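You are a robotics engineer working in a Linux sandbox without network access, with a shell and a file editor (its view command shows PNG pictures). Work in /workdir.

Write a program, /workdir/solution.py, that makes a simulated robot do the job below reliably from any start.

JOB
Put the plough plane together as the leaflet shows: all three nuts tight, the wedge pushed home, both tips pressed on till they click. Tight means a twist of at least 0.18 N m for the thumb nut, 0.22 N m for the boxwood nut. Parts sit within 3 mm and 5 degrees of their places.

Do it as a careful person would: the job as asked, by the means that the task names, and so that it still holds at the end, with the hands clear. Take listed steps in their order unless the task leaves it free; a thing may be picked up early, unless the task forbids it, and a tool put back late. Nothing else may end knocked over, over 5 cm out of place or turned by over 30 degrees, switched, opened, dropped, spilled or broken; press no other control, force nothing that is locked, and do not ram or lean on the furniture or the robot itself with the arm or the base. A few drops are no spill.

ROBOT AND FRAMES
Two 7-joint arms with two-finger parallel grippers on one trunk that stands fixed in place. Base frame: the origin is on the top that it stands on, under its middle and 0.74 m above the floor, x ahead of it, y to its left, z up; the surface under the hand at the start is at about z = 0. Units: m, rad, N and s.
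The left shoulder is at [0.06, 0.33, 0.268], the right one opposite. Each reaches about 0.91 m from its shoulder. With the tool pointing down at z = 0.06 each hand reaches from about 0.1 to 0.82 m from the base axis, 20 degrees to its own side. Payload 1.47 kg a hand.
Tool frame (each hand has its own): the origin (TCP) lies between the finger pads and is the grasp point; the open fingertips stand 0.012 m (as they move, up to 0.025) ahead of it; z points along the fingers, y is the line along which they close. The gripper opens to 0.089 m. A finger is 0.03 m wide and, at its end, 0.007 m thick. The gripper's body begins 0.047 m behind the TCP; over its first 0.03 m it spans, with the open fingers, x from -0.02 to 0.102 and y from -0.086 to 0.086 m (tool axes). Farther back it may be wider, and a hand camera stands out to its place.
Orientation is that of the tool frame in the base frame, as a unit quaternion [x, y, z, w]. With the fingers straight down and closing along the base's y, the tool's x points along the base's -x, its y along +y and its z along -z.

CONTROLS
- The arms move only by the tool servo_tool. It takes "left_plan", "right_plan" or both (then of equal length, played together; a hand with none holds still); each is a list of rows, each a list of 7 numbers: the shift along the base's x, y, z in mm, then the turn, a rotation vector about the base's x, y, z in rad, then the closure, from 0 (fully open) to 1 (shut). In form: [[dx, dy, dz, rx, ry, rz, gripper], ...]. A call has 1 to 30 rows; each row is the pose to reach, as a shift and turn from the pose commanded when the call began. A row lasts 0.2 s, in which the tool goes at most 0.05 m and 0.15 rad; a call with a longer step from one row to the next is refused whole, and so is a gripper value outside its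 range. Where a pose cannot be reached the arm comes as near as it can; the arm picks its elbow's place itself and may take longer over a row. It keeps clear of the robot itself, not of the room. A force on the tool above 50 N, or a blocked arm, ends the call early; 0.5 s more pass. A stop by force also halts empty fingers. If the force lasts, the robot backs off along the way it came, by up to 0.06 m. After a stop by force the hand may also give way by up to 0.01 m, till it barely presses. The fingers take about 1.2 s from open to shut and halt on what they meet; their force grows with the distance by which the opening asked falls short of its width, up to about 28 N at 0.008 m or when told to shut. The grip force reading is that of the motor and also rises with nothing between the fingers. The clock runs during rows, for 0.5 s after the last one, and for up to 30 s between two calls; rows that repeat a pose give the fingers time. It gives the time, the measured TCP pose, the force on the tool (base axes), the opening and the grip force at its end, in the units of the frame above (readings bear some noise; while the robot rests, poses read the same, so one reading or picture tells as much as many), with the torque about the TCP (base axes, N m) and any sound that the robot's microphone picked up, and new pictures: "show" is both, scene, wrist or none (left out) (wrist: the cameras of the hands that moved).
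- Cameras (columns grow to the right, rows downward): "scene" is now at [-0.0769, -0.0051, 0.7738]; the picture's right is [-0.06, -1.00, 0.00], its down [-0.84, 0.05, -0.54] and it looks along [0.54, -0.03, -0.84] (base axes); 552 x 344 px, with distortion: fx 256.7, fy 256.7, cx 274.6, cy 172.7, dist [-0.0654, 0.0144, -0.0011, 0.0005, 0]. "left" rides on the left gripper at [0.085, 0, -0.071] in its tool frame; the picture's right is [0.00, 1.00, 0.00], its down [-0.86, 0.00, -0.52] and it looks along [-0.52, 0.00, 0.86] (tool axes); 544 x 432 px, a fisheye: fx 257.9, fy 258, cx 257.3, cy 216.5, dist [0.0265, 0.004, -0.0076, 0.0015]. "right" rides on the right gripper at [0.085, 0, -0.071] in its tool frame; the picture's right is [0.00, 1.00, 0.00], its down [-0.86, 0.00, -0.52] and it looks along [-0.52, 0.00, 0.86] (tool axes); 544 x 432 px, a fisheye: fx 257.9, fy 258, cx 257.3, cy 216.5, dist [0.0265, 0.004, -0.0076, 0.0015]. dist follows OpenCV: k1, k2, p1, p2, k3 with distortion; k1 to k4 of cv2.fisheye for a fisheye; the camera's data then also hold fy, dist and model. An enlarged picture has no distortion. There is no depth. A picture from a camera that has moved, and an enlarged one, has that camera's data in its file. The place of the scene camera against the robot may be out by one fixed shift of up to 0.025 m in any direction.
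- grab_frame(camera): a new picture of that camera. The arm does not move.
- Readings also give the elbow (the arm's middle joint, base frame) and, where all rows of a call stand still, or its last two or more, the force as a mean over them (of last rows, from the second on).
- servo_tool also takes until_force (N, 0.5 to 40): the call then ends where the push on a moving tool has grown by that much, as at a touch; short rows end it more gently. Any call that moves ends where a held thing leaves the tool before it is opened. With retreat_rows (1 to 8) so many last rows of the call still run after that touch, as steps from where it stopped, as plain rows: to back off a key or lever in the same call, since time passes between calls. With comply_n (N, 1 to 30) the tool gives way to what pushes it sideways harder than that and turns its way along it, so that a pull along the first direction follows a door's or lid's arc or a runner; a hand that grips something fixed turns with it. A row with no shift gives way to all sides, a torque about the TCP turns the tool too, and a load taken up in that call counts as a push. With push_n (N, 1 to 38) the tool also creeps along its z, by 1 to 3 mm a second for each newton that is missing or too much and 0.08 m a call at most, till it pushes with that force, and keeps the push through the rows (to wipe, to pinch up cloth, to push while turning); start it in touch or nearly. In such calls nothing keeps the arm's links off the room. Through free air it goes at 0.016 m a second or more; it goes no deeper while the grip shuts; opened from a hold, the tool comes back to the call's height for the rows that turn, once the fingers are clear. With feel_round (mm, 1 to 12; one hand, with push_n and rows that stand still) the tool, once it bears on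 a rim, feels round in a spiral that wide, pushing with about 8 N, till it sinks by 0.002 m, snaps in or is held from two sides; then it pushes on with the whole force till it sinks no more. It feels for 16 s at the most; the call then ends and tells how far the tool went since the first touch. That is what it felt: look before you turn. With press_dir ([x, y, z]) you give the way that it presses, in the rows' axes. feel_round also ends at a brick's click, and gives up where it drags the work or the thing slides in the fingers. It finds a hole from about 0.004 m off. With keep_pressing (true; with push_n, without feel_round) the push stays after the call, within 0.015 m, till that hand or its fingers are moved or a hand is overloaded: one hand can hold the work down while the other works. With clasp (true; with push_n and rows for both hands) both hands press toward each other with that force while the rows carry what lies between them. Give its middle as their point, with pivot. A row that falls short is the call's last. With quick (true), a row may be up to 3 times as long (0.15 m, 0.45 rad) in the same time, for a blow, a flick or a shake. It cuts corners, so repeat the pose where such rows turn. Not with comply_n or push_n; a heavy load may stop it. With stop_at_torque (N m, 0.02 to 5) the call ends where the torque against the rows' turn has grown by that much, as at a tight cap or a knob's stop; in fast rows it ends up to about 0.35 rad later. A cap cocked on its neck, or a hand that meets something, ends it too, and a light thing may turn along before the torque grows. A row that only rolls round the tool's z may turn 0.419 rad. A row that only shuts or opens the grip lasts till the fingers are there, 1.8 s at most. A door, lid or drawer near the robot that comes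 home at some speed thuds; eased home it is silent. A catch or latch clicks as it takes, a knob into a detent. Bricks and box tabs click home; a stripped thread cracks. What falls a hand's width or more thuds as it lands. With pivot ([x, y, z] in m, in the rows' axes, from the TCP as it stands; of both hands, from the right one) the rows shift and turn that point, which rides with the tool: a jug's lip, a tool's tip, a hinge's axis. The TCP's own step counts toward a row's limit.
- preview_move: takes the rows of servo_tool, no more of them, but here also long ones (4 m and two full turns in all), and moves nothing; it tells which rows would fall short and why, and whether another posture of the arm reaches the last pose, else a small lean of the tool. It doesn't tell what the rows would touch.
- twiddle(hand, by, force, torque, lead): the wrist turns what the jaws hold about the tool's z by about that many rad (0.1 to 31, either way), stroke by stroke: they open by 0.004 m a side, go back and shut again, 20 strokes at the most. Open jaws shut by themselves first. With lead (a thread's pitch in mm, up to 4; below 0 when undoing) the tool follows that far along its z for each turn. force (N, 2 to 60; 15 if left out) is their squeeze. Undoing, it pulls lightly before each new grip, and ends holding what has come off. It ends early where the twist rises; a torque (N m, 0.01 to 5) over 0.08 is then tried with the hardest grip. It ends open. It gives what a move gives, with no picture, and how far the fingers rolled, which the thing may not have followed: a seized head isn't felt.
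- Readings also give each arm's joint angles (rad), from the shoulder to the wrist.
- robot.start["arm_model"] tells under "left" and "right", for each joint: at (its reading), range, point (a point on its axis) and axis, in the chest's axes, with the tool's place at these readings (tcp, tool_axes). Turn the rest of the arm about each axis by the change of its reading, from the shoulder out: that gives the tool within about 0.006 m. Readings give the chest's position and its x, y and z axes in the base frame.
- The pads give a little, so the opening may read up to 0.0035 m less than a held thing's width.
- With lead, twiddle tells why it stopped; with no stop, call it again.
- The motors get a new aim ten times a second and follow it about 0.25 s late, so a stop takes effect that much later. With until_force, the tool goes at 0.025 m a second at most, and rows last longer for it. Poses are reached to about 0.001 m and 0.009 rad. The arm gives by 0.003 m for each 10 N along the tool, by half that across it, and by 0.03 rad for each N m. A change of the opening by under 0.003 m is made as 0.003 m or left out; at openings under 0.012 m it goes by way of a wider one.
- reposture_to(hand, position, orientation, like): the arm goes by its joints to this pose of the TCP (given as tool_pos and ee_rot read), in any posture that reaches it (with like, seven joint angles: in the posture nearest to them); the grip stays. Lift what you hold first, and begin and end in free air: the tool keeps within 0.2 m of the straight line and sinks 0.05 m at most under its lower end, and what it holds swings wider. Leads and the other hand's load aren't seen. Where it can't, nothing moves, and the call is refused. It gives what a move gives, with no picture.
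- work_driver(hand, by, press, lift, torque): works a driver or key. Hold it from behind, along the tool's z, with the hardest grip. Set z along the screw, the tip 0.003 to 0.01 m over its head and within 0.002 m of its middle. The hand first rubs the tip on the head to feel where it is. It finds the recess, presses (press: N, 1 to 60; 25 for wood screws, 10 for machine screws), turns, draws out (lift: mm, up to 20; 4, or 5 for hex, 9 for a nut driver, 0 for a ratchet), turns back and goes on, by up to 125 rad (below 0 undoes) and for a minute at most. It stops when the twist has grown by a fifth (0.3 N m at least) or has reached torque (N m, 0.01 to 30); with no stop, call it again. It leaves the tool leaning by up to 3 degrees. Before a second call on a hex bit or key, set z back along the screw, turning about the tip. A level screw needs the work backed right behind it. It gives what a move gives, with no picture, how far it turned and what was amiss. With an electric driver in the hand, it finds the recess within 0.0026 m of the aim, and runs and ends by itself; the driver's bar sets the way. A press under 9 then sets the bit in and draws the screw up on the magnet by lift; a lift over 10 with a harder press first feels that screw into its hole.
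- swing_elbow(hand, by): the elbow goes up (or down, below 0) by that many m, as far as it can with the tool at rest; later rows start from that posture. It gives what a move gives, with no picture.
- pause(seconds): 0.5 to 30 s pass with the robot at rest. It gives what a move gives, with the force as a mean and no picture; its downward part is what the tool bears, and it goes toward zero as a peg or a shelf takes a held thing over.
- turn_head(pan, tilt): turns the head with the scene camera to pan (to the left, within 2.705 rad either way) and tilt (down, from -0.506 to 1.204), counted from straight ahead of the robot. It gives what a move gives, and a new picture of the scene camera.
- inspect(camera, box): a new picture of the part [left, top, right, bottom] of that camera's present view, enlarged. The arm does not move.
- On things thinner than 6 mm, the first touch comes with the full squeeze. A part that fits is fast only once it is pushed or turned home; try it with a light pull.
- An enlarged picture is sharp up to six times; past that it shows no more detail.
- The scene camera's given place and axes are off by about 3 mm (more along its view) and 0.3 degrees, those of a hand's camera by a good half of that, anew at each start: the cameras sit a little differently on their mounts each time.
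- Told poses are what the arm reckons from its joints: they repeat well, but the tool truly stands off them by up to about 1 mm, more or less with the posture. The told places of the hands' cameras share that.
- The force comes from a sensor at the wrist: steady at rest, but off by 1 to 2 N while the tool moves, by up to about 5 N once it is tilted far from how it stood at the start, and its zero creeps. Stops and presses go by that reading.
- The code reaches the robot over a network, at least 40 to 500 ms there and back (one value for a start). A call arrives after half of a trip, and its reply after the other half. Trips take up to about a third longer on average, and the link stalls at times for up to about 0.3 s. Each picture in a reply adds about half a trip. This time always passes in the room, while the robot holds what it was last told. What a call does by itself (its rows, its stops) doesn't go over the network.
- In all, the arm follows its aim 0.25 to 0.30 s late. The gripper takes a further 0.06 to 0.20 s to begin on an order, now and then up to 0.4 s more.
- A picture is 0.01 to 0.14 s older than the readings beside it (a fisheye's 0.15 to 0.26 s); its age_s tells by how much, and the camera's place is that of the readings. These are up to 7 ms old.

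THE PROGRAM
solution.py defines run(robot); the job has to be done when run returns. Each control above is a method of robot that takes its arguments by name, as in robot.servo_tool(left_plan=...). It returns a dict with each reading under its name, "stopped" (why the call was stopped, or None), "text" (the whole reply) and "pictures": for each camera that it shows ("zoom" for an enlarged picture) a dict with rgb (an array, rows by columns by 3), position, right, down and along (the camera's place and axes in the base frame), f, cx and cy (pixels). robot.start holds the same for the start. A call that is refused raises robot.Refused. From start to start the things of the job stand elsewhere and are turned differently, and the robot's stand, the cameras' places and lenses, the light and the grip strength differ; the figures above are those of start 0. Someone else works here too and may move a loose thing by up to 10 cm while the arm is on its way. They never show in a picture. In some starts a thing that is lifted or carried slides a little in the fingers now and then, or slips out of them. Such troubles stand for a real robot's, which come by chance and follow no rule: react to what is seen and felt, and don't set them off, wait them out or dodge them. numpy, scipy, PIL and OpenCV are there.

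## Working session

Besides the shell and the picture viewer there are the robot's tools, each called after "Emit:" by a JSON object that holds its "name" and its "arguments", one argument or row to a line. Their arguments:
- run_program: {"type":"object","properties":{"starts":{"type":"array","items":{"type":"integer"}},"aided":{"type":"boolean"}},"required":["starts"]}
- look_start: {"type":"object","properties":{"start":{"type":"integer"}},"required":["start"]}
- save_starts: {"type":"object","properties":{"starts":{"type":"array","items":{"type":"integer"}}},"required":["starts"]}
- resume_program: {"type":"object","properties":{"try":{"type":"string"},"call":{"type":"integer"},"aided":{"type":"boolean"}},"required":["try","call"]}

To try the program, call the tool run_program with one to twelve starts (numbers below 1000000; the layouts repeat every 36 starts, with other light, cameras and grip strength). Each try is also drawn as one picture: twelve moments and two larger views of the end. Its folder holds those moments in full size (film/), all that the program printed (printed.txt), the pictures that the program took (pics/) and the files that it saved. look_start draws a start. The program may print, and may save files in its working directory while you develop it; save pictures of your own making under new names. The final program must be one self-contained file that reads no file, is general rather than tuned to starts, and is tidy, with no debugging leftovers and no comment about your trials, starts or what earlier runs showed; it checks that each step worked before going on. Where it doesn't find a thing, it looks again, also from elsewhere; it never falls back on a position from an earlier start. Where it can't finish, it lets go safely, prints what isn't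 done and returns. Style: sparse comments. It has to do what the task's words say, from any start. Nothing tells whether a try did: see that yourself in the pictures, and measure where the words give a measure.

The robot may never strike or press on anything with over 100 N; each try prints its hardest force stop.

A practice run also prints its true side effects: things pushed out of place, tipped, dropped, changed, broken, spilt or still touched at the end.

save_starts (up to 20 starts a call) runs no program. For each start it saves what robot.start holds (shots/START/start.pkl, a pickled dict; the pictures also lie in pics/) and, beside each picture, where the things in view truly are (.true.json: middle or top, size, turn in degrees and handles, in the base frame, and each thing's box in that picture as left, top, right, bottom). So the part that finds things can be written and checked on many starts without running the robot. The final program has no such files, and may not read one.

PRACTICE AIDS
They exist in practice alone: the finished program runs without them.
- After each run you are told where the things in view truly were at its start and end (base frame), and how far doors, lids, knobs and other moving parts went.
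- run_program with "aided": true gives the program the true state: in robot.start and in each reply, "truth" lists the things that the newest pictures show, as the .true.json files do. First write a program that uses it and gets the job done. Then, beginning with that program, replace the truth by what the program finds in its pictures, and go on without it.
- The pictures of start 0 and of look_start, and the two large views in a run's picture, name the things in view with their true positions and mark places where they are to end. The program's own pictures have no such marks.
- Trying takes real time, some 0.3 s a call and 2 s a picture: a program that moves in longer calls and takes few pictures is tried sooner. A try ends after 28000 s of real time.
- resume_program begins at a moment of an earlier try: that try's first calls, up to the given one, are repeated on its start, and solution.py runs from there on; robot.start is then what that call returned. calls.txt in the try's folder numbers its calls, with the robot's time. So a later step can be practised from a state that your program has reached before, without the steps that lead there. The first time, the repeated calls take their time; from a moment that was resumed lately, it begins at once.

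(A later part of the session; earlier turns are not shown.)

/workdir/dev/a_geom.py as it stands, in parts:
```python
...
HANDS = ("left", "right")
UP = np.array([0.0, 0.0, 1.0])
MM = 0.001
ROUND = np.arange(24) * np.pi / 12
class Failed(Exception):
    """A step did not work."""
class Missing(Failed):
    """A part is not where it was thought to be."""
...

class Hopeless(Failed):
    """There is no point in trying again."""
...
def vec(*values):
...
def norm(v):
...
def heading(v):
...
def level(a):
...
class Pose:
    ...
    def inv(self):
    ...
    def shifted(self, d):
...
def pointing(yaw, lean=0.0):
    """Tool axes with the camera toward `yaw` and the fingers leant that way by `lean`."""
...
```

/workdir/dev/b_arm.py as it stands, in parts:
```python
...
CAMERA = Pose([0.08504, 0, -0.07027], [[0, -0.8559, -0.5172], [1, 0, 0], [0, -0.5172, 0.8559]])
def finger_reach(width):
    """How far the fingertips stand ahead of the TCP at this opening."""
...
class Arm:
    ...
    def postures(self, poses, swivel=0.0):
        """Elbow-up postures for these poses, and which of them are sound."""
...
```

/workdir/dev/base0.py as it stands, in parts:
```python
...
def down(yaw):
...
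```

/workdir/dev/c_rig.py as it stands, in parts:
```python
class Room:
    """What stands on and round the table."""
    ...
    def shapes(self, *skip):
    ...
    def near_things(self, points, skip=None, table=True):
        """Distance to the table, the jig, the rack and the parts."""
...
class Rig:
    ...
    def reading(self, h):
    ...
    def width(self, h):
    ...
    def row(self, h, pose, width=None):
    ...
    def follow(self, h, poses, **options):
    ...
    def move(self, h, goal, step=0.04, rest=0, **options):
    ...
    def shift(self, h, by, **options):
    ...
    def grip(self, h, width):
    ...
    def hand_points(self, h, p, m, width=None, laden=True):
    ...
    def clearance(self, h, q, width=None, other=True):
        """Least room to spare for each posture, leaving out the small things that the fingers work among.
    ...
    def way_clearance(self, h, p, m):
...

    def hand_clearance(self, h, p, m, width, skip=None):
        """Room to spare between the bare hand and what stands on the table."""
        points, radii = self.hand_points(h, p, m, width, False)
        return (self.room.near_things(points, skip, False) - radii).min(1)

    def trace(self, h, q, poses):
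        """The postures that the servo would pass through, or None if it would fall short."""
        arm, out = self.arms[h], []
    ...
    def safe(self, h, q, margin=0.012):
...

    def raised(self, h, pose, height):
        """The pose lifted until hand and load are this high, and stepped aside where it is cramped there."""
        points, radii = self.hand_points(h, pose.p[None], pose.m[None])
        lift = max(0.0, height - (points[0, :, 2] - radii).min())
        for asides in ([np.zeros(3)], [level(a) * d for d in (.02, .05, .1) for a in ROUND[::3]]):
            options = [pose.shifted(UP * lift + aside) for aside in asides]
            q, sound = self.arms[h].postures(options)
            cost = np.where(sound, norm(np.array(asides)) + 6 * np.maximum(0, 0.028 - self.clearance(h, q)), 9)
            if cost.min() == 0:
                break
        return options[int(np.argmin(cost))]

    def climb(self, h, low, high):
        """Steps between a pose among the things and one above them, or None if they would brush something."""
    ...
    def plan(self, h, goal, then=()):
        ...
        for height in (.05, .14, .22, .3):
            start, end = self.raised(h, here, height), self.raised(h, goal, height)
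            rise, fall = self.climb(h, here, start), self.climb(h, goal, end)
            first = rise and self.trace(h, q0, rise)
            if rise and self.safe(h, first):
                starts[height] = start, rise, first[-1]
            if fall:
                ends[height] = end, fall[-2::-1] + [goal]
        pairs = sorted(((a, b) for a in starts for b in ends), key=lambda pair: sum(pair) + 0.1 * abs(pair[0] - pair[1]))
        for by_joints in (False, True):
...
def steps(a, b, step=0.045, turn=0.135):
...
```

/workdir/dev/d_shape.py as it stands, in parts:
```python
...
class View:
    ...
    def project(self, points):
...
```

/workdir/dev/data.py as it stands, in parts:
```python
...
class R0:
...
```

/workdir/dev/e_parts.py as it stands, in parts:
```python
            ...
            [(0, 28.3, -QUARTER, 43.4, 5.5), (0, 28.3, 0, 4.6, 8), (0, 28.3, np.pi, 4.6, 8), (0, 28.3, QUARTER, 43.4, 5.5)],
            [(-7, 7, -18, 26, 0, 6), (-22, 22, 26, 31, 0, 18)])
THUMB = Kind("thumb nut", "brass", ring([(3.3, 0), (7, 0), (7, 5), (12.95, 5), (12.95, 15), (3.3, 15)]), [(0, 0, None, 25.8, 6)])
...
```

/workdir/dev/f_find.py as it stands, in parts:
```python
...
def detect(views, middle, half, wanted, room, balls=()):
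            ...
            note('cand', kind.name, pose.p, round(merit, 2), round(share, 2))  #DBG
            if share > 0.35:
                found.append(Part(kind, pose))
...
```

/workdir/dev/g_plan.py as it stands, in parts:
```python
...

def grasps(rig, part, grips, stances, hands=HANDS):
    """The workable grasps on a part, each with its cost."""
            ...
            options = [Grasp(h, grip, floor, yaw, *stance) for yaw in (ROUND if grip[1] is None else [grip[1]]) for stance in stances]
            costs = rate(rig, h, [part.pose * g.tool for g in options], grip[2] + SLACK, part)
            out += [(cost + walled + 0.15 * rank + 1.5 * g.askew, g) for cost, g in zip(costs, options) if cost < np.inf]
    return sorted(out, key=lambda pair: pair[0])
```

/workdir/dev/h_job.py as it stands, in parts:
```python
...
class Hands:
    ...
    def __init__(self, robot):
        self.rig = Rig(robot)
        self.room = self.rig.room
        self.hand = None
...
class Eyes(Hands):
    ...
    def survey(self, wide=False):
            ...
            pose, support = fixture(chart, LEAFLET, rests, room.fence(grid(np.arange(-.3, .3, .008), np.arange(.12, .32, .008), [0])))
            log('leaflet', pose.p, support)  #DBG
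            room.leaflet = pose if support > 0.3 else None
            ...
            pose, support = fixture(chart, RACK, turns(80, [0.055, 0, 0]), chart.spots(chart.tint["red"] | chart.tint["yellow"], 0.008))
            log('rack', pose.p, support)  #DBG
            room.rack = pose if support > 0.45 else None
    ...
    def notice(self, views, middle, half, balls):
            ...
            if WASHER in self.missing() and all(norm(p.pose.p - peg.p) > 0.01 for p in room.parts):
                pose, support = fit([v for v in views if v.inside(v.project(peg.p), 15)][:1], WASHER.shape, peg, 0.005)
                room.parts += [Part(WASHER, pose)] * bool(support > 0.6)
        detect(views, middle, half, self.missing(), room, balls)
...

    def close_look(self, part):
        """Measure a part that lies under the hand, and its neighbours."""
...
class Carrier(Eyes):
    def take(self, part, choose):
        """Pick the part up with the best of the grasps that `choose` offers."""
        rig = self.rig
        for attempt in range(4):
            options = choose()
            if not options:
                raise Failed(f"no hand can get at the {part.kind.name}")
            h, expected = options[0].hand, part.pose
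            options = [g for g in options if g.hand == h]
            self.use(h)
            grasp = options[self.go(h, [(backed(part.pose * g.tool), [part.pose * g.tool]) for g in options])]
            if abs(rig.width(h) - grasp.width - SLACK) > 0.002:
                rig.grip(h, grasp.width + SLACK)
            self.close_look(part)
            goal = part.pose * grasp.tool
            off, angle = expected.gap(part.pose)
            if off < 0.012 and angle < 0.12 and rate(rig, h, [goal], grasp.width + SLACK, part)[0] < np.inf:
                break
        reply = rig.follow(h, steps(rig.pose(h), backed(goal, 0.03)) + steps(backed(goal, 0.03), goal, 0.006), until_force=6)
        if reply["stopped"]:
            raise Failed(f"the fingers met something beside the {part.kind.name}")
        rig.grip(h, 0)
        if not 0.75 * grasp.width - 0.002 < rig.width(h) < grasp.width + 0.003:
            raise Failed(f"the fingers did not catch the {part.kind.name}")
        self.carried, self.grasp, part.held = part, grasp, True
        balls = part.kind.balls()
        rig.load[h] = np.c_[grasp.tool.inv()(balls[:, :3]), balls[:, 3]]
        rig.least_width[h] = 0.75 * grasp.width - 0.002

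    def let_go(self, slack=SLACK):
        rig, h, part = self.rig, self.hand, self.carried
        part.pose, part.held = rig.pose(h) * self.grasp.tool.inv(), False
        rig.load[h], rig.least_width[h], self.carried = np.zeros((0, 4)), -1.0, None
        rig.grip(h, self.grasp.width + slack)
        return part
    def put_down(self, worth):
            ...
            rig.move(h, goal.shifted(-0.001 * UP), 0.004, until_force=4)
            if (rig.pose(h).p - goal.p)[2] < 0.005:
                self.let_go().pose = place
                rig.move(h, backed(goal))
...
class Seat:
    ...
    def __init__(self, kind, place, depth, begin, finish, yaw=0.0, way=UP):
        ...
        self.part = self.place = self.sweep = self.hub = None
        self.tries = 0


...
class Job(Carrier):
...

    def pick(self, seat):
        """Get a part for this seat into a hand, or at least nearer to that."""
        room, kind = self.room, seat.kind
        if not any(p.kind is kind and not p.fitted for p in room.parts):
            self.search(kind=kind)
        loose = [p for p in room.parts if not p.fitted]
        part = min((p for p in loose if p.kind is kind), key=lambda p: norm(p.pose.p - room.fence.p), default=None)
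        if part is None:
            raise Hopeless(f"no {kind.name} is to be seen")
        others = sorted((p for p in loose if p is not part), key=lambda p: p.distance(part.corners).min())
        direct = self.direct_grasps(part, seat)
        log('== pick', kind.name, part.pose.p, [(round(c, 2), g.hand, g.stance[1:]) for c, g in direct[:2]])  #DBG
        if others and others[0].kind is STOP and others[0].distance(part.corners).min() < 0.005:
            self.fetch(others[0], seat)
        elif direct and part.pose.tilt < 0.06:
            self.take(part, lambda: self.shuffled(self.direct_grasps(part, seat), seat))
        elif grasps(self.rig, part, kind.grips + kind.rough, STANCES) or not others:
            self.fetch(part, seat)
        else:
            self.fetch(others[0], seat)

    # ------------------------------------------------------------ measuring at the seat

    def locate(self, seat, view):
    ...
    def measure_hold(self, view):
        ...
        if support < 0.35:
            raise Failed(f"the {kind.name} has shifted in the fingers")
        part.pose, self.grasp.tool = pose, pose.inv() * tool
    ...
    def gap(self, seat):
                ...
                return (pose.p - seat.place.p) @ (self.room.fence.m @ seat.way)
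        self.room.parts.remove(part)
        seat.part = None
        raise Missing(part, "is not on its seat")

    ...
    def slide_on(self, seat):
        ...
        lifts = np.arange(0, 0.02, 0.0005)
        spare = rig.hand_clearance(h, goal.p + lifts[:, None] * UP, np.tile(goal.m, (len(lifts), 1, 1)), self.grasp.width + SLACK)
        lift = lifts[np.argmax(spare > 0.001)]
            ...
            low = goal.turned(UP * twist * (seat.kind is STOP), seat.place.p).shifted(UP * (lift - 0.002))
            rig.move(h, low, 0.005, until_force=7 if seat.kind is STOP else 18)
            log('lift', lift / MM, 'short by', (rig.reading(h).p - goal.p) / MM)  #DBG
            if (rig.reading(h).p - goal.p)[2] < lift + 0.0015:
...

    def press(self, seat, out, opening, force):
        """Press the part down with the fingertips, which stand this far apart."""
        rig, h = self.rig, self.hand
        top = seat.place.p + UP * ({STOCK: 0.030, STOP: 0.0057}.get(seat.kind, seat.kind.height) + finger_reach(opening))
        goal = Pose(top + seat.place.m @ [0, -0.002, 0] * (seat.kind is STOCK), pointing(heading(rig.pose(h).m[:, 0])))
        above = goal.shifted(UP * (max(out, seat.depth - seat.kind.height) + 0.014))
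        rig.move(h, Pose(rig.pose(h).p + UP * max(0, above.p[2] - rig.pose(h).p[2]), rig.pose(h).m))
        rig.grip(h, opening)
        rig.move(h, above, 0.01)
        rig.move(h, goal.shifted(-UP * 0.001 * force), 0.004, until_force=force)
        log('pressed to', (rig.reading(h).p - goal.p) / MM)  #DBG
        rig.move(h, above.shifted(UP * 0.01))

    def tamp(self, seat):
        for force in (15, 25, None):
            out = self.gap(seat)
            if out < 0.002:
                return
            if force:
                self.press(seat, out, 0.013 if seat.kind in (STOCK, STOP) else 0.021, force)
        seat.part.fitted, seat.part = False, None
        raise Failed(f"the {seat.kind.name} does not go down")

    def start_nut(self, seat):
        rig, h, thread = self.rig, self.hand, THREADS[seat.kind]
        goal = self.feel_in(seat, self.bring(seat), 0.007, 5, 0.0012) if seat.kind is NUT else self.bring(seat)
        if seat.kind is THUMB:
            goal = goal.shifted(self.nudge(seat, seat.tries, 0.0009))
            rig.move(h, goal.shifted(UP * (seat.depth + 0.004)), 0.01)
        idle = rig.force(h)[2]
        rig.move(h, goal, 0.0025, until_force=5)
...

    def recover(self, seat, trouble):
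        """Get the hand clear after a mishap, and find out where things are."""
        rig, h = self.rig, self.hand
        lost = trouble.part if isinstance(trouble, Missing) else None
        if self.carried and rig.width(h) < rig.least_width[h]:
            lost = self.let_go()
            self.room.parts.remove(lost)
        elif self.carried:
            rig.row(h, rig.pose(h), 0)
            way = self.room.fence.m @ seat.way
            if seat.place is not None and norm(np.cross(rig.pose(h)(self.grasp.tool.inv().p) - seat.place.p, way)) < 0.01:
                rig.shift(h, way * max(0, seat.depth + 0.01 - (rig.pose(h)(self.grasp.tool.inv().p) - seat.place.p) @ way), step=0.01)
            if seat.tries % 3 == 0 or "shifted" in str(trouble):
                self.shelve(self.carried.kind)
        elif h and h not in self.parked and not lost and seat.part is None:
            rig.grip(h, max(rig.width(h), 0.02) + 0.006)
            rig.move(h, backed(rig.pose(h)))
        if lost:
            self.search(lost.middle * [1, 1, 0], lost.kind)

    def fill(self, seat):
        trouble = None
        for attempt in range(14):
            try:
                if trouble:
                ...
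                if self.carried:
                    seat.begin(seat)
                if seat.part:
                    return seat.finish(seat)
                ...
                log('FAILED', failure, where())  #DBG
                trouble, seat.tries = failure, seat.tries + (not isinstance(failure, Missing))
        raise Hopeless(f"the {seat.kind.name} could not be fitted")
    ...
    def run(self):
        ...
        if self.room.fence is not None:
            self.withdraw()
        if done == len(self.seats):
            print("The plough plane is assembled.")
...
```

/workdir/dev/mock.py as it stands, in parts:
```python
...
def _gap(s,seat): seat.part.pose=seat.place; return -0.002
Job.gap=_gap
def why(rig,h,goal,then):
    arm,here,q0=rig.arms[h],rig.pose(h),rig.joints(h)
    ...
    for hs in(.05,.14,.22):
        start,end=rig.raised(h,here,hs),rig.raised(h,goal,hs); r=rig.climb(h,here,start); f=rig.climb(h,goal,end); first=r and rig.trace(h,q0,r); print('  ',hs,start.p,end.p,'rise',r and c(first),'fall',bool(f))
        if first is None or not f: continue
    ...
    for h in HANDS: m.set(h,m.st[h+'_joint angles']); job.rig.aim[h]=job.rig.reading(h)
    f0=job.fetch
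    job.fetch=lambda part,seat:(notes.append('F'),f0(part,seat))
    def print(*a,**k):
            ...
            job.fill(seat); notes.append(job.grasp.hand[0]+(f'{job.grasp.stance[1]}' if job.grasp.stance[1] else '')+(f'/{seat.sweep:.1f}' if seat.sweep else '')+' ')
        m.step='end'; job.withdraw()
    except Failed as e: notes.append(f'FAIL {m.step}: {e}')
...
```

```bash
cd /workdir && cat > /tmp/e.py <<'EOF'
exec(open('/workdir/dev/ed.py').read())
# table check and blocked views
func('c_rig','hand_clearance','''
    def hand_clearance(self, h, p, m, width, skip=None):
        """Room to spare between the bare hand and what stands on the table, which itself may be grazed."""
        points, radii = self.hand_points(h, p, m, width, False)
        spare = (self.room.near_things(points, skip, False) - radii).min(1)
        return np.where((points[..., 2] - radii).min(1) > -0.0015, spare, -1.0)
''')
sub('g_plan','''def grasps(rig''','''def blind(room, part, poses):
    """Whether something hides the part from the camera of a hand that is about to come down to each pose."""
    eyes = np.array([backed(x)(CAMERA.p) for x in poses])
    lines = part.middle + np.linspace(0.1, 0.7, 13)[:, None, None] * (eyes - part.middle)
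    return room.near_things(lines, part).min(0) < 0.002


def grasps(rig''')
sub('g_plan','''            costs = rate(rig, h, [part.pose * g.tool for g in options], grip[2] + SLACK, part)
''','''            poses = [part.pose * g.tool for g in options]
            costs = rate(rig, h, poses, grip[2] + SLACK, part) + 1.2 * blind(rig.room, part, poses)
''')
sub('e_parts','''            [(-7, 7, -18, 26, 0, 6), (-22, 22, 26, 31, 0, 18)])''','''            [(-7, 7, -18, 26, 0, 6), (-22, 22, 26, 31, 0, 18)],
            [(0, 28.3, side + turn, width, 12.5) for side in (0, np.pi) for turn, width in ((0, 4.6), (QUARTER, 43.4))]
            + [(0, y, side, 13.6, 1.5) for y in (6, -8) for side in (QUARTER, -QUARTER)])''')
func('h_job','take','''
    def take(self, part, choose):
        """Pick the part up with the best of the grasps that `choose` offers."""
        rig = self.rig
        for attempt in range(4):
            options = choose()
            if not options:
                raise Failed(f"no hand can get at the {part.kind.name}")
            h, expected = options[0].hand, part.pose
            options = [g for g in options if g.hand == h]
            self.use(h)
            grasp = options[self.go(h, [(backed(part.pose * g.tool), [part.pose * g.tool]) for g in options])]
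            if abs(rig.width(h) - grasp.width - SLACK) > 0.002:
                rig.grip(h, grasp.width + SLACK)
            if not blind(self.room, part, [part.pose * grasp.tool])[0]:
                self.close_look(part)
            goal = part.pose * grasp.tool
            off, angle = expected.gap(part.pose)
            if off < 0.012 and angle < 0.12 and rate(rig, h, [goal], grasp.width + SLACK, part)[0] < np.inf:
                break
        else:
            raise Failed(f"the {part.kind.name} cannot be made out")
        reply = rig.follow(h, steps(rig.pose(h), backed(goal, 0.03)) + steps(backed(goal, 0.03), goal, 0.006), until_force=6)
        if not reply["stopped"]:
            rig.grip(h, 0)
        if not 0.75 * grasp.width - 0.002 < rig.width(h) < grasp.width + 0.003:
            rig.grip(h, max(rig.width(h) + 0.004, grasp.width + SLACK))
            rig.move(h, backed(goal))
            self.lose(part, "was not caught by the fingers")
        self.carried, self.grasp, part.held = part, grasp, True
        balls = part.kind.balls()
        rig.load[h] = np.c_[grasp.tool.inv()(balls[:, :3]), balls[:, 3]]
        rig.least_width[h] = 0.75 * grasp.width - 0.002
''')
sub('h_job','''            self.room.parts.remove(part)
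            raise Missing(part, "is not where it was")'''.replace('self.room','room'),'''            self.lose(part, "is not where it was")''')
sub('h_job','''    def close_look(self, part):''','''    def lose(self, part, why):
        self.room.parts.remove(part)
        raise Missing(part, why)

    def close_look(self, part):''')
sub('h_job','''            if (rig.pose(h).p - goal.p)[2] < 0.005:
                self.let_go().pose = place''','''            if (rig.pose(h).p - goal.p)[2] < 0.008:
                self.let_go().pose = place''')
sub('h_job','''        self.tries = 0
''','''        self.tries = self.starts = 0
''')
sub('h_job','self.nudge(seat, seat.tries, 0.0009)','self.nudge(seat, seat.starts - 1, 0.0009)')
func('h_job','pick','''
    def pick(self, seat):
        """Get a part for this seat into a hand, or at least nearer to that."""
        room, kind = self.room, seat.kind
        if not any(p.kind is kind and not p.fitted for p in room.parts):
            self.search(kind=kind)
        loose = [p for p in room.parts if not p.fitted]
        part = min((p for p in loose if p.kind is kind), key=lambda p: norm(p.pose.p - room.fence.p), default=None)
        if part is None:
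            raise Hopeless(f"no {kind.name} is to be seen")
        apart = {p: p.distance(part.corners).min() for p in loose if p is not part}
        neighbours = sorted((p for p in apart if apart[p] < 0.04), key=apart.get)
        leaning = [p for p in neighbours if apart[p] < 0.005 and p.pose.tilt > 0.06 and self.any_grasps(p)]
        direct = self.direct_grasps(part, seat)
        log('== pick', kind.name, part.pose.p, [(round(c, 2), g.hand, g.stance[1:]) for c, g in direct[:2]])  #DBG
        if direct and part.pose.tilt < 0.06 and not leaning:
            return self.take(part, lambda: self.shuffled(self.direct_grasps(part, seat), seat))
        movable = next((p for p in [*leaning, part, *neighbours] if self.any_grasps(p)), None)
        if movable is None:
            self.lose(part, "lies where no hand can get at it")
        self.take(movable, lambda: self.shuffled(self.any_grasps(movable), seat))
        self.shelve(movable.kind)
''')
func('h_job','fetch','''
    def any_grasps(self, part):
        """Grasps that do for moving a part that lies awkwardly, or in the way, to a better spot."""
        return grasps(self.rig, part, part.kind.grips + part.kind.rough, STANCES)
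''')
sub('h_job','''        self.room.parts.remove(part)
        seat.part = None
        raise Missing(part, "is not on its seat")''','''        seat.part = None
        self.lose(part, "is not on its seat")''')
func('h_job','press','''
    def press(self, seat, out, opening, force):
        """Press the part down with the fingertips, which stand this far apart, and tell how far it then stands out."""
        rig, h = self.rig, self.hand
        top = seat.place.p + UP * ({STOCK: 0.030, STOP: 0.0057}.get(seat.kind, seat.kind.height) + finger_reach(opening))
        goal = Pose(top + seat.place.m @ [0, -0.002, 0] * (seat.kind is STOCK), pointing(heading(rig.pose(h).m[:, 0])))
        above = goal.shifted(UP * (max(out, seat.depth - seat.kind.height) + 0.014))
        rig.move(h, Pose(rig.pose(h).p + UP * max(0, above.p[2] - rig.pose(h).p[2]), rig.pose(h).m))
        rig.grip(h, opening)
        rig.move(h, above, 0.01)
        rig.move(h, goal.shifted(-UP * 0.001 * force), 0.004, until_force=force)
        out = (rig.reading(h).p - goal.p)[2]
        log('pressed to', (rig.reading(h).p - goal.p) / MM)  #DBG
        rig.move(h, above.shifted(UP * 0.01))
        return out
''')
func('h_job','tamp','''
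    def tamp(self, seat):
        """Make sure that the part lies on its seat: by sight or, where that leaves a doubt, by pressing it down."""
        part = seat.part
        pose, support = self.sight(seat)
        out = (pose.p - seat.place.p)[2] if support > 0.42 else seat.depth
        for force in (15, 25):
            if out > 0.0015:
                out = self.press(seat, out, {STOCK: 0.013, STOP: 0.0095}.get(seat.kind, 0.021), force)
        part.pose = pose if support > 0.42 and abs((pose.p - seat.place.p)[2] - out) < 0.003 else seat.place.shifted(UP * out)
        if out < -0.003:
            seat.part = None
            self.lose(part, "is not on its seat")
        if out > 0.002:
            part.fitted, seat.part = False, None
            raise Failed(f"the {seat.kind.name} does not go down")
''')
sub('h_job','''            rig.move(h, low, 0.005, until_force=7 if seat.kind is STOP else 18)
''','''            rig.move(h, low, 0.005, until_force=7 if seat.kind is STOP else 18)
''')
func('h_job','recover','''
    def recover(self, seat, trouble):
        """Get the hand clear after a mishap, and find out where things are."""
        rig, h = self.rig, self.hand
        lost = trouble.part if isinstance(trouble, Missing) else None
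        if self.carried and rig.width(h) < rig.least_width[h]:
            lost = self.let_go()
            self.room.parts.remove(lost)
        elif self.carried:
            self.draw_back(seat)
            if seat.starts % 3 == 0 or isinstance(trouble, Shifted):
                self.shelve(self.carried.kind)
        if lost:
            self.search(lost.middle * [1, 1, 0], lost.kind)

    def draw_back(self, seat):
        """Take the carried part out of its seat's way in, if it is there."""
        rig, h, way = self.rig, self.hand, self.room.fence.m @ seat.way
        rig.row(h, rig.pose(h), 0)
        if seat.place is not None:
            off = rig.pose(h)(self.grasp.tool.inv().p) - seat.place.p
            if norm(np.cross(off, way)) < 0.01 and off @ way < seat.depth + 0.008:
                rig.shift(h, way * (seat.depth + 0.01 - off @ way), step=0.01)
''')
sub('a_geom','''class Hopeless''','''class Shifted(Failed):
    """The carried part is no longer held as it was."""


class Hopeless''')
sub('h_job','raise Failed(f"the {kind.name} has shifted in the fingers")','raise Shifted(f"the {kind.name} has shifted in the fingers")')
sub('h_job','''                    seat.begin(seat)
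''','''                    seat.starts += 1
                    seat.begin(seat)
''')
sub('h_job','trouble, seat.tries = failure, seat.tries + (not isinstance(failure, Missing))','trouble, seat.tries = failure, seat.tries + 1')
func('h_job','withdraw','''
    def abandon(self):
        """Lower the carried part till it rests on whatever is below, and let go of it."""
        rig, h = self.rig, self.hand
        rig.shift(h, -UP * rig.pose(h).p[2], step=0.005, until_force=4)
        self.let_go()

    def withdraw(self, seat):
        """Let go of everything and move both hands clear."""
        unload = (lambda: self.draw_back(seat), lambda: self.shelve(self.carried.kind), self.abandon)
        for step in (*unload, *(lambda h=h: self.park(h) for h in HANDS)):
            try:
                if self.carried or step not in unload:
                    step()
            except Failed as trouble:
                print(f"While moving clear: {trouble}.")
''')
sub('h_job','''            self.withdraw()
''','''            self.withdraw(self.seats[done % len(self.seats)])
''')
sub('h_job',"log('leaflet', pose.p, support)","log('leaflet', pose and pose.p, support)")
sub('h_job',"log('rack', pose.p, support)","log('rack', pose and pose.p, support)")
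sub('h_job','''                pose, support = fit([v for v in views if v.inside(v.project(peg.p), 15)][:1], WASHER.shape, peg, 0.005)
''','''                pose, support = best_of(fit([v], WASHER.shape, peg, 0.005) for v in views if v.inside(v.project(peg.p), 15))
''')
sub('mock','''    f0=job.fetch
    job.fetch=lambda part,seat:(notes.append('F'),f0(part,seat))''','''    f0=job.shelve
    job.shelve=lambda kind:(notes.append('F'+kind.name[:2]*(kind.name!=m.step)),f0(kind))''')
sub('mock','job.withdraw()','job.withdraw(job.seats[0])')
sub('mock','Job.gap=_gap','Job.gap=_gap\nJob.sight=lambda s,seat:(seat.place,1.0)')
EOF
python3 /tmp/e.py && python3 build.py && python3 dev/mock.py 10 24 2>&1 | cut -c1-250; cat /tmp/d2.py; grep -m2 noticed runs/027_start73/log.txt
```

```text
10 t718 n243 j1 cpu33 (np.float64(0.014), 'wedge', 'right', 'travel') l l l l l/4.2 l l l/5.2 Fl/5.2 Fl l l0.15 
24 t645 n209 j0 cpu74 (np.float64(0.01), 'boxwood nut', 'right', 'travel') l l0.15 r r/4.2 r/5.2 <With the arm tip: the right arm has no clear way. ['set_tip', 'bring', 'go', 'go', 'travel']>F<With the arm tip: the right arm has no clear way. ['recov
PIECES=('a_geom','b_arm','d_shape','e_parts','c_rig','f_find')
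exec(open('/workdir/dev/lib.py').read()); exec(open('/workdir/dev/data.py').read())
class Rb: pass
only=[int(x) for x in sys.argv[1:] if x[0]!='-']
if '-v' in sys.argv: note=print
for d in surveys():
    if only and d['n'] not in only: continue
    r=d['room']; tag,cam,st,pics=d['sets'][-1]; rb=Rb(); rb.start={**d['start'],**st}; rig=Rig(rb); t=time.time()
    V=[View(dec(p)) for p in pics]
    po,s=fit(V,FENCE,r.fence,0.03,0.02,rise=0.01)
    for v in V: v.pose=v.pose.shifted(r.fence.p-po.p)
    balls=rig.balls(); F=r.fence
    things=[(FENCE,F),(MAST,Pose())]
    ch=Chart(V,F([0,.25,0]),0.75,0.004,things,balls)
    L,sl=fixture(ch,LEAFLET,[F*flat(-F.inv().m@F.p*0,a) for a in ()] or [flat([0,0,0],F.yaw+a) for a in np.arange(-.2,.21,.02)],F(grid(np.arange(-.16,.16,.008),np.arange(.18,.3,.008),[0])))
    things.append((LEAFLET,L))
    ch=Chart(V,F.p,0.45,0.0025,things,balls)
    K,sk=fixture(ch,RACK,turns(80,[.055,0,0]),ch.spots(ch.tint['red']|ch.tint['yellow'],0.008))
    t1=time.time()-t
    print(d['n'],'leaf',(L.p-r.leaflet.p)/MM,round(np.degrees(wrap(L.yaw-r.leaflet.yaw)),1),round(sl,2),'rack',(K.p-r.rack.p)/MM,round(np.degrees(wrap(K.yaw-r.rack.yaw)),1),round(sk,2))
    R=Room(); R.fence,R.rack,R.leaflet=F,K,L; R.parts=[Part(WASHER,K*p) for p in PEGS]
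    P=detect(V,F.p,0.55,{STOCK:1,COLLAR:2,NUT:2,THUMB:1,WEDGE:1,TIP:2,STOP:1},R,balls)
    row=[]
    for p in P:
        q=min((q for q in r.parts if q.kind is p.kind),key=lambda q:norm(q.middle-p.middle)); e=norm(q.middle-p.middle)/MM; a=0 if p.kind.round else np.degrees(wrap(p.pose.yaw-q.pose.yaw))
        row.append(f"{p.kind.name.split()[-1]} {p.support:.2f} e{e:.0f}"+(f" a{a:.0f}" if abs(a)>2 else '')+(f" t{np.degrees(p.pose.tilt):.0f}" if p.pose.tilt>.02 else '')+(' !!!' if e>8 or abs(a)>10 else ''))
    print('   ',len(P),'; '.join(row),f'{t1:.0f}s {time.time()-t:.0f}s',flush=True)
    for p in P:
        q=min((q for q in r.parts if q.kind is p.kind),key=lambda q:norm(q.middle-p.middle))
        if norm(q.middle-p.middle)>.008:
            v=ch.facing(p.middle,0.02)[0]; im=draw(v,[(p.kind.shape,p.pose,things)],3); u=np.int32(v.project(p.middle)*3)
            im=cv2.copyMakeBorder(im,120,120,120,120,0)[u[1]:u[1]+240,u[0]:u[0]+240].copy(); cv2.putText(im,f"{d['n']} {p.kind.name}",(3,14),0,.5,(255,255,255)); IM=globals().setdefault('IM',[]); IM.append(im)
if 'IM' in globals(): mont(IM[:28],'/tmp/m.png',7)
noticed brass washer [695.65 -36.78  17.00] 0.00; brass washer [750.99 -36.72  17.00] 0.00; stock [300.70 100.33   0.00] 0.85; wedge [383.12 -97.01   0.00] 0.90; thumb nut [567.25 160.17  -0.00] 0.96; spacer collar [553.47 -60.52   0.00] 0.94; spacer collar [ 289.79 -201.23    0.00] 0.92; boxwood nut [817.68 169.55   0.00] 0.89; boxwood nut [641.88  35.51  -0.00] 0.69; arm tip [502.99 156.98   0.00] 0.71; depth stop [670.71 -70.46   9.95] 0.70; missing ['arm tip']
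noticed brass washer [695.65 -36.78  17.00] 0.00; brass washer [750.99 -36.72  17.00] 0.00; stock [300.70 100.33   0.00] 0.85; wedge [383.12 -97.01   0.00] 0.90; thumb nut [567.25 160.17  -0.00] 0.96; spacer collar [553.47 -60.52   0.00] 0.94; spacer collar [ 289.79 -201.23    0.00] 0.92; boxwood nut [817.68 169.55   0.00] 0.89; boxwood nut [641.88  35.51  -0.00] 0.69; arm tip [502.99 156.98   0.00] 0.71; depth stop [670.71 -70.46   9.95] 0.70; missing ['arm tip']
```

```bash
cd /workdir && timeout 170 python3 dev/mock.py -v -w 24 > /tmp/o.txt 2>&1; grep -n -A42 '^arm tip' /tmp/o.txt | cut -c1-190 | head -70
```

```text
211:arm tip
212-   servo ['go', 'travel', 'follow'] left 22 [0.33 0.43 0.36] [-0.68 -0.67  0.21  2.24  0.14  1.57 -0.97] 0.107
213-   servo ['go', 'travel', 'follow'] left 9 [0.33 0.52 0.44] [-1.01 -0.45  0.28  1.84  0.12  1.73 -0.14] 0.151
214-   servo ['go', 'travel', 'follow'] right 25 [0.28 0.2  0.07] [ 1.32  0.53 -0.17  1.79  0.12  0.83 -1.54] 0.036
215-   servo ['pick', 'take', 'grip'] right 1 [0.28 0.2  0.07] [ 1.32  0.53 -0.17  1.79  0.12  0.83 -1.54] 0.052
216-   servo ['pick', 'take', 'follow'] right 6 [0.28 0.2  0.03] [ 1.31  0.62 -0.16  1.8   0.13  0.74 -1.55] 0.049
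217-   servo ['pick', 'take', 'grip'] right 1 [0.28 0.2  0.03] [ 1.31  0.62 -0.16  1.8   0.13  0.74 -1.55] 0.049
218-  here [0.28 0.2  0.03] [ 1.31  0.62 -0.16  1.8   0.13  0.74 -1.55] goal [0.42 0.24 0.16] yaw 1.05 tilt 0.0 now [0.05]
219-   0.05 [0.28 0.2  0.08] [0.42 0.24 0.16] rise 0.049 fall True
220-     sw 0 [ 1.    0.79  0.    1.07 -0.    1.28 -0.05] way -0.008 sweep 0.048 fall 0.127
221-     sw 0.45 [ 0.75  0.84  0.45  1.06 -0.34  1.31  0.11] way -0.001 sweep 0.047 fall 0.127
222-     sw -0.45 [ 1.25  0.84 -0.45  1.06  0.34  1.31 -0.2 ] way -0.009 sweep 0.049 fall 0.127
223-     sw 0.9 [ 0.55  0.97  0.9   1.03 -0.71  1.42  0.25] way -0.001 sweep 0.041 fall 0.127
224-   0.14 [0.33 0.2  0.17] [0.42 0.24 0.17] rise None fall True
225-   0.22 [0.3  0.2  0.25] [0.42 0.24 0.25] rise None fall True
226-  here [0.28 0.2  0.03] [ 1.31  0.62 -0.16  1.8   0.13  0.74 -1.55] goal [0.42 0.24 0.16] yaw 1.05 tilt 0.0 now [0.05]
227-   0.05 [0.28 0.2  0.08] [0.42 0.24 0.16] rise 0.049 fall True
228-     sw 0 [ 1.    0.79  0.    1.07 -0.    1.28 -0.05] way -0.008 sweep 0.048 fall 0.127
229-     sw 0.45 [ 0.75  0.84  0.45  1.06 -0.34  1.31  0.11] way -0.001 sweep 0.047 fall 0.127
230-     sw -0.45 [ 1.25  0.84 -0.45  1.06  0.34  1.31 -0.2 ] way -0.009 sweep 0.049 fall 0.127
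231-     sw 0.9 [ 0.55  0.97  0.9   1.03 -0.71  1.42  0.25] way -0.001 sweep 0.041 fall 0.127
232-   0.14 [0.33 0.2  0.17] [0.42 0.24 0.17] rise None fall True
233-   0.22 [0.3  0.2  0.25] [0.42 0.24 0.25] rise None fall True
234-  here [0.28 0.2  0.03] [ 1.31  0.62 -0.16  1.8   0.13  0.74 -1.55] goal [0.42 0.24 0.16] yaw 1.05 tilt 0.0 now [0.05]
235-   0.05 [0.28 0.2  0.08] [0.42 0.24 0.16] rise 0.049 fall True
236-     sw 0 [ 1.    0.79  0.    1.07 -0.    1.28 -0.05] way -0.008 sweep 0.048 fall 0.127
237-     sw 0.45 [ 0.75  0.84  0.45  1.06 -0.34  1.31  0.11] way -0.001 sweep 0.047 fall 0.127
238-     sw -0.45 [ 1.25  0.84 -0.45  1.06  0.34  1.31 -0.2 ] way -0.009 sweep 0.049 fall 0.127
239-     sw 0.9 [ 0.55  0.97  0.9   1.03 -0.71  1.42  0.25] way -0.001 sweep 0.041 fall 0.127
240-   0.14 [0.33 0.2  0.17] [0.42 0.24 0.17] rise None fall True
241-   0.22 [0.3  0.2  0.25] [0.42 0.24 0.25] rise None fall True
242-  here [0.28 0.2  0.03] [ 1.31  0.62 -0.16  1.8   0.13  0.74 -1.55] goal [0.49 0.09 0.05] yaw 1.14 tilt 0.0 now [0.05]
243-   0.05 [0.28 0.2  0.08] [0.49 0.09 0.08] rise 0.049 fall True
244-     sw 0 [ 0.77  0.59  0.    1.67  0.    0.88 -0.36] way -0.019 sweep 0.049 fall 0.052
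245-     sw 0.45 [ 0.4   0.64  0.45  1.66 -0.33  0.92 -0.15] way -0.025 sweep 0.049 fall 0.052
246-     sw -0.45 [ 1.14  0.64 -0.45  1.66  0.33  0.92 -0.57] way -0.021 sweep 0.049 fall 0.052
247-     sw 0.9 [ 0.08  0.83  0.9   1.63 -0.72  1.05  0.07] way -0.034 sweep 0.027 fall 0.052
248-   0.14 [0.33 0.2  0.17] [0.49 0.09 0.17] rise None fall True
249-   0.22 [0.3  0.2  0.25] [0.49 0.09 0.25] rise None fall True
250-  here [0.28 0.2  0.03] [ 1.31  0.62 -0.16  1.8   0.13  0.74 -1.55] goal [0.49 0.09 0.05] yaw 1.14 tilt 0.0 now [0.05]
251-   0.05 [0.28 0.2  0.08] [0.49 0.09 0.08] rise 0.049 fall True
252-     sw 0 [ 0.77  0.59  0.    1.67  0.    0.88 -0.36] way -0.019 sweep 0.049 fall 0.052
253-     sw 0.45 [ 0.4   0.64  0.45  1.66 -0.33  0.92 -0.15] way -0.025 sweep 0.049 fall 0.052
```

```bash
cd /workdir && cat > /tmp/e.py <<'EOF'
exec(open('/workdir/dev/ed.py').read())
func('c_rig','climb','''
    def climb(self, h, low, height):
        """Steps from a pose among the things to one above them; straight up where a slant would brush something."""
        high = self.raised(h, low, height)
        lift = high.p[2] - low.p[2]
        for first in (0.012, 0.06) if norm((high.p - low.p)[:2]) > 1e-6 else ():
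            knee = low.shifted(UP * min(first, lift))
            path = steps(knee, high, 0.008)
            if self.way_clearance(h, np.array([x.p for x in path]), np.array([x.m for x in path])) > 0.001:
                return steps(low, knee) + steps(knee, high, 0.03)
        return steps(low, low.shifted(UP * lift))
''')
sub('c_rig','''            start, end = self.raised(h, here, height), self.raised(h, goal, height)
            rise, fall = self.climb(h, here, start), self.climb(h, goal, end)
            first = rise and self.trace(h, q0, rise)
            if rise and self.safe(h, first):
                starts[height] = start, rise, first[-1]
            if fall:
                ends[height] = end, fall[-2::-1] + [goal]
''','''            rise, fall = self.climb(h, here, height), self.climb(h, goal, height)
            first = self.trace(h, q0, rise)
            if self.safe(h, first):
                starts[height] = rise[-1], rise, first[-1]
            ends[height] = fall[-1], fall[-2::-1] + [goal]
''')
sub('mock','''start,end=rig.raised(h,here,hs),rig.raised(h,goal,hs); r=rig.climb(h,here,start); f=rig.climb(h,goal,end);''','''r=rig.climb(h,here,hs); f=rig.climb(h,goal,hs); start,end=r[-1],f[-1];''')
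EOF
python3 /tmp/e.py && timeout 170 python3 dev/mock.py 24 | cut -c1-250; cat > /tmp/d3.py <<'EOF'
PIECES=('a_geom','b_arm','d_shape','e_parts','c_rig','f_find')
exec(open('/workdir/dev/lib.py').read())
from tab import things
r=sys.argv[1]; n=int(r.split('start')[1])%36; d=pickle.load(open(r+'/ck0.pkl','rb'))
V=[v for v in (loadv(g) for g in sorted(glob.glob(r+'/v0*.pkl'))[3:11]) if not hasattr(v,'tool')]
for v in V: v.pose=v.pose.shifted(d['misc'][2]['scene'])
R=Room(); R.fence,R.rack,R.leaflet=[Pose(*x) for x in d['room']]; R.parts=[Part(WASHER,R.rack*p) for p in PEGS]
note=print
print([t['centre'] for t in things(n) if t['name']=='arm tip'])
ch=Chart(V,R.fence.p,.55,.0012,R.shapes(RACK))
P=detect(V,R.fence.p,.55,{TIP:2},R)
IM=[]
for t in things(n):
    if t['name']=='arm tip':
        c=vec(*t['centre']); v=ch.facing(c,.02)[0]; po,s=fit([v],TIP.shape,Pose(c*[1,1,0]),.004); print(c,po.p,s, 'tint',ch.tint['white'][ch.cover([(TIP.shape,po)])].mean())
        u=np.int32(v.project(c)*4); IM+=[draw(v,it,4)[u[1]-150:u[1]+150,u[0]-150:u[0]+150] for it in([],[(TIP.shape,po)])]
mont(IM,'/tmp/m.png',4)
EOF
python3 /tmp/d3.py runs/027_start73
```

```text
24 t645 n209 j0 cpu74 (np.float64(0.01), 'boxwood nut', 'right', 'travel') l l0.15 r r/4.2 r/5.2 <With the arm tip: the right arm has no clear way. ['set_tip', 'bring', 'go', 'go', 'travel']>F<With the arm tip: the right arm has no clear way. ['recov
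[[0.729, -0.181, 0.009], [0.505, 0.158, 0.009]]
cand arm tip [0.5  0.16 0.  ] 0.72 0.41
cand arm tip [ 0.73 -0.18  0.  ] 0.69 0.3
cand arm tip [0.5  0.16 0.  ] 0.72 0.0
cand arm tip [ 0.73 -0.18  0.  ] 0.69 0.3
[ 0.73 -0.18  0.01] [ 0.73 -0.18  0.  ] 0.7 tint 0.2996742671009772
[0.51 0.16 0.01] [0.5  0.16 0.  ] 0.7049180327868853 tint 0.4094488188976378
```

View /tmp/m.png

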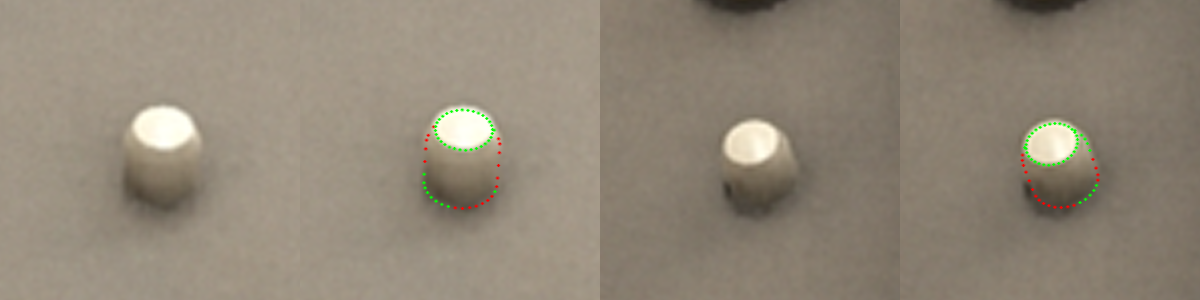

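```bash
cd /workdir && timeout 170 python3 dev/mock.py -v -w 24 > /tmp/o.txt 2>&1; grep -n -A28 '^arm tip' /tmp/o.txt | cut -c1-190 | head -32
```

```text
211:arm tip
212-   servo ['go', 'travel', 'follow'] left 22 [0.33 0.43 0.36] [-0.68 -0.67  0.21  2.24  0.14  1.57 -0.97] 0.107
213-   servo ['go', 'travel', 'follow'] left 9 [0.33 0.52 0.44] [-1.01 -0.45  0.28  1.84  0.12  1.73 -0.14] 0.151
214-   servo ['go', 'travel', 'follow'] right 25 [0.28 0.2  0.07] [ 1.32  0.53 -0.17  1.79  0.12  0.83 -1.54] 0.036
215-   servo ['pick', 'take', 'grip'] right 1 [0.28 0.2  0.07] [ 1.32  0.53 -0.17  1.79  0.12  0.83 -1.54] 0.052
216-   servo ['pick', 'take', 'follow'] right 6 [0.28 0.2  0.03] [ 1.31  0.62 -0.16  1.8   0.13  0.74 -1.55] 0.049
217-   servo ['pick', 'take', 'grip'] right 1 [0.28 0.2  0.03] [ 1.31  0.62 -0.16  1.8   0.13  0.74 -1.55] 0.049
218-  here [0.28 0.2  0.03] [ 1.31  0.62 -0.16  1.8   0.13  0.74 -1.55] goal [0.42 0.24 0.16] yaw 1.05 tilt 0.0 now [0.05]
219-   0.05 [0.28 0.2  0.08] [0.42 0.24 0.16] rise 0.049 fall True
220-     sw 0 [ 1.    0.79  0.    1.07 -0.    1.28 -0.05] way -0.008 sweep 0.048 fall 0.127
221-     sw 0.45 [ 0.75  0.84  0.45  1.06 -0.34  1.31  0.11] way -0.001 sweep 0.047 fall 0.127
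222-     sw -0.45 [ 1.25  0.84 -0.45  1.06  0.34  1.31 -0.2 ] way -0.009 sweep 0.049 fall 0.127
223-     sw 0.9 [ 0.55  0.97  0.9   1.03 -0.71  1.42  0.25] way -0.001 sweep 0.041 fall 0.127
224-   0.14 [0.28 0.2  0.17] [0.42 0.24 0.17] rise 0.001 fall True
225-     sw 0 [ 1.    0.79  0.    1.06 -0.    1.29 -0.05] way 0.027 sweep 0.001 fall 0.127
226-     sw 0.45 [ 0.75  0.84  0.45  1.05 -0.34  1.32  0.1 ] way 0.025 sweep 0.001 fall 0.127
227-     sw -0.45 [ 1.25  0.84 -0.45  1.05  0.34  1.32 -0.2 ] way 0.027 sweep 0.001 fall 0.127
228-     sw 0.9 [ 0.55  0.97  0.9   1.03 -0.71  1.42  0.25] way 0.022 sweep -0.001 fall 0.127
229-   0.22 [0.28 0.2  0.25] [0.42 0.24 0.25] rise 0.001 fall True
230-     sw 0 [ 1.    0.83  0.    0.77 -0.    1.54 -0.05] way 0.107 sweep 0.017 fall 0.127
231-     sw 0.45 [ 0.81  0.86  0.45  0.76 -0.34  1.57  0.07] way 0.107 sweep 0.016 fall 0.127
232-     sw -0.45 [ 1.19  0.86 -0.45  0.76  0.34  1.57 -0.17] way 0.107 sweep 0.017 fall 0.127
233-     sw 0.9 [ 0.67  0.96  0.9   0.74 -0.7   1.65  0.18] way 0.106 sweep 0.0 fall 0.127
234-  here [0.28 0.2  0.03] [ 1.31  0.62 -0.16  1.8   0.13  0.74 -1.55] goal [0.42 0.24 0.16] yaw 1.05 tilt 0.0 now [0.05]
235-   0.05 [0.28 0.2  0.08] [0.42 0.24 0.16] rise 0.049 fall True
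236-     sw 0 [ 1.    0.79  0.    1.07 -0.    1.28 -0.05] way -0.008 sweep 0.048 fall 0.127
237-     sw 0.45 [ 0.75  0.84  0.45  1.06 -0.34  1.31  0.11] way -0.001 sweep 0.047 fall 0.127
238-     sw -0.45 [ 1.25  0.84 -0.45  1.06  0.34  1.31 -0.2 ] way -0.009 sweep 0.049 fall 0.127
239-     sw 0.9 [ 0.55  0.97  0.9   1.03 -0.71  1.42  0.25] way -0.001 sweep 0.041 fall 0.127
```

```bash
cd /workdir && cat > /tmp/e.py <<'EOF'
exec(open('/workdir/dev/ed.py').read())
sub('f_find','if share > 0.35:','if share > (0.18 if kind is TIP else 0.35):')
func('c_rig','raised','''
    def raised(self, h, pose, height):
        """The pose lifted until hand and load are this high or, where it is cramped there, the best ones beside that."""
        points, radii = self.hand_points(h, pose.p[None], pose.m[None])
        lift = max(0.0, height - (points[0, :, 2] - radii).min())
        for asides in ([np.zeros(3)], [level(a) * d for d in (.02, .05, .1) for a in ROUND[::3]]):
            options = [pose.shifted(UP * lift + aside) for aside in asides]
            q, sound = self.arms[h].postures(options)
            cost = np.where(sound, norm(np.array(asides)) + 6 * np.maximum(0, 0.028 - self.clearance(h, q)), 9)
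            if cost.min() == 0:
                break
        return [options[i] for i in np.argsort(cost)[:8]]
''')
func('c_rig','climb','''
    def climb(self, h, low, height):
        """Steps from a pose among the things to one above them; straight up where every slant would brush something."""
        for high in self.raised(h, low, height):
            lift = high.p[2] - low.p[2]
            if norm((high.p - low.p)[:2]) < 1e-6:
                break
            for first in (0.012, 0.06):
                knee = low.shifted(UP * min(first, lift))
                path = steps(knee, high, 0.008)
                if self.way_clearance(h, np.array([x.p for x in path]), np.array([x.m for x in path])) > 0.001:
                    return steps(low, knee) + steps(knee, high, 0.03)
        return steps(low, low.shifted(UP * lift))
''')
EOF
python3 /tmp/e.py && timeout 170 python3 dev/mock.py 24 | cut -c1-250
```

```text
24 t645 n209 j0 cpu87 (np.float64(0.01), 'boxwood nut', 'right', 'travel') l l0.15 r r/4.2 r/5.2 <With the arm tip: the right arm has no clear way. ['set_tip', 'bring', 'go', 'go', 'travel']>F<With the arm tip: the right arm has no clear way. ['recov
```

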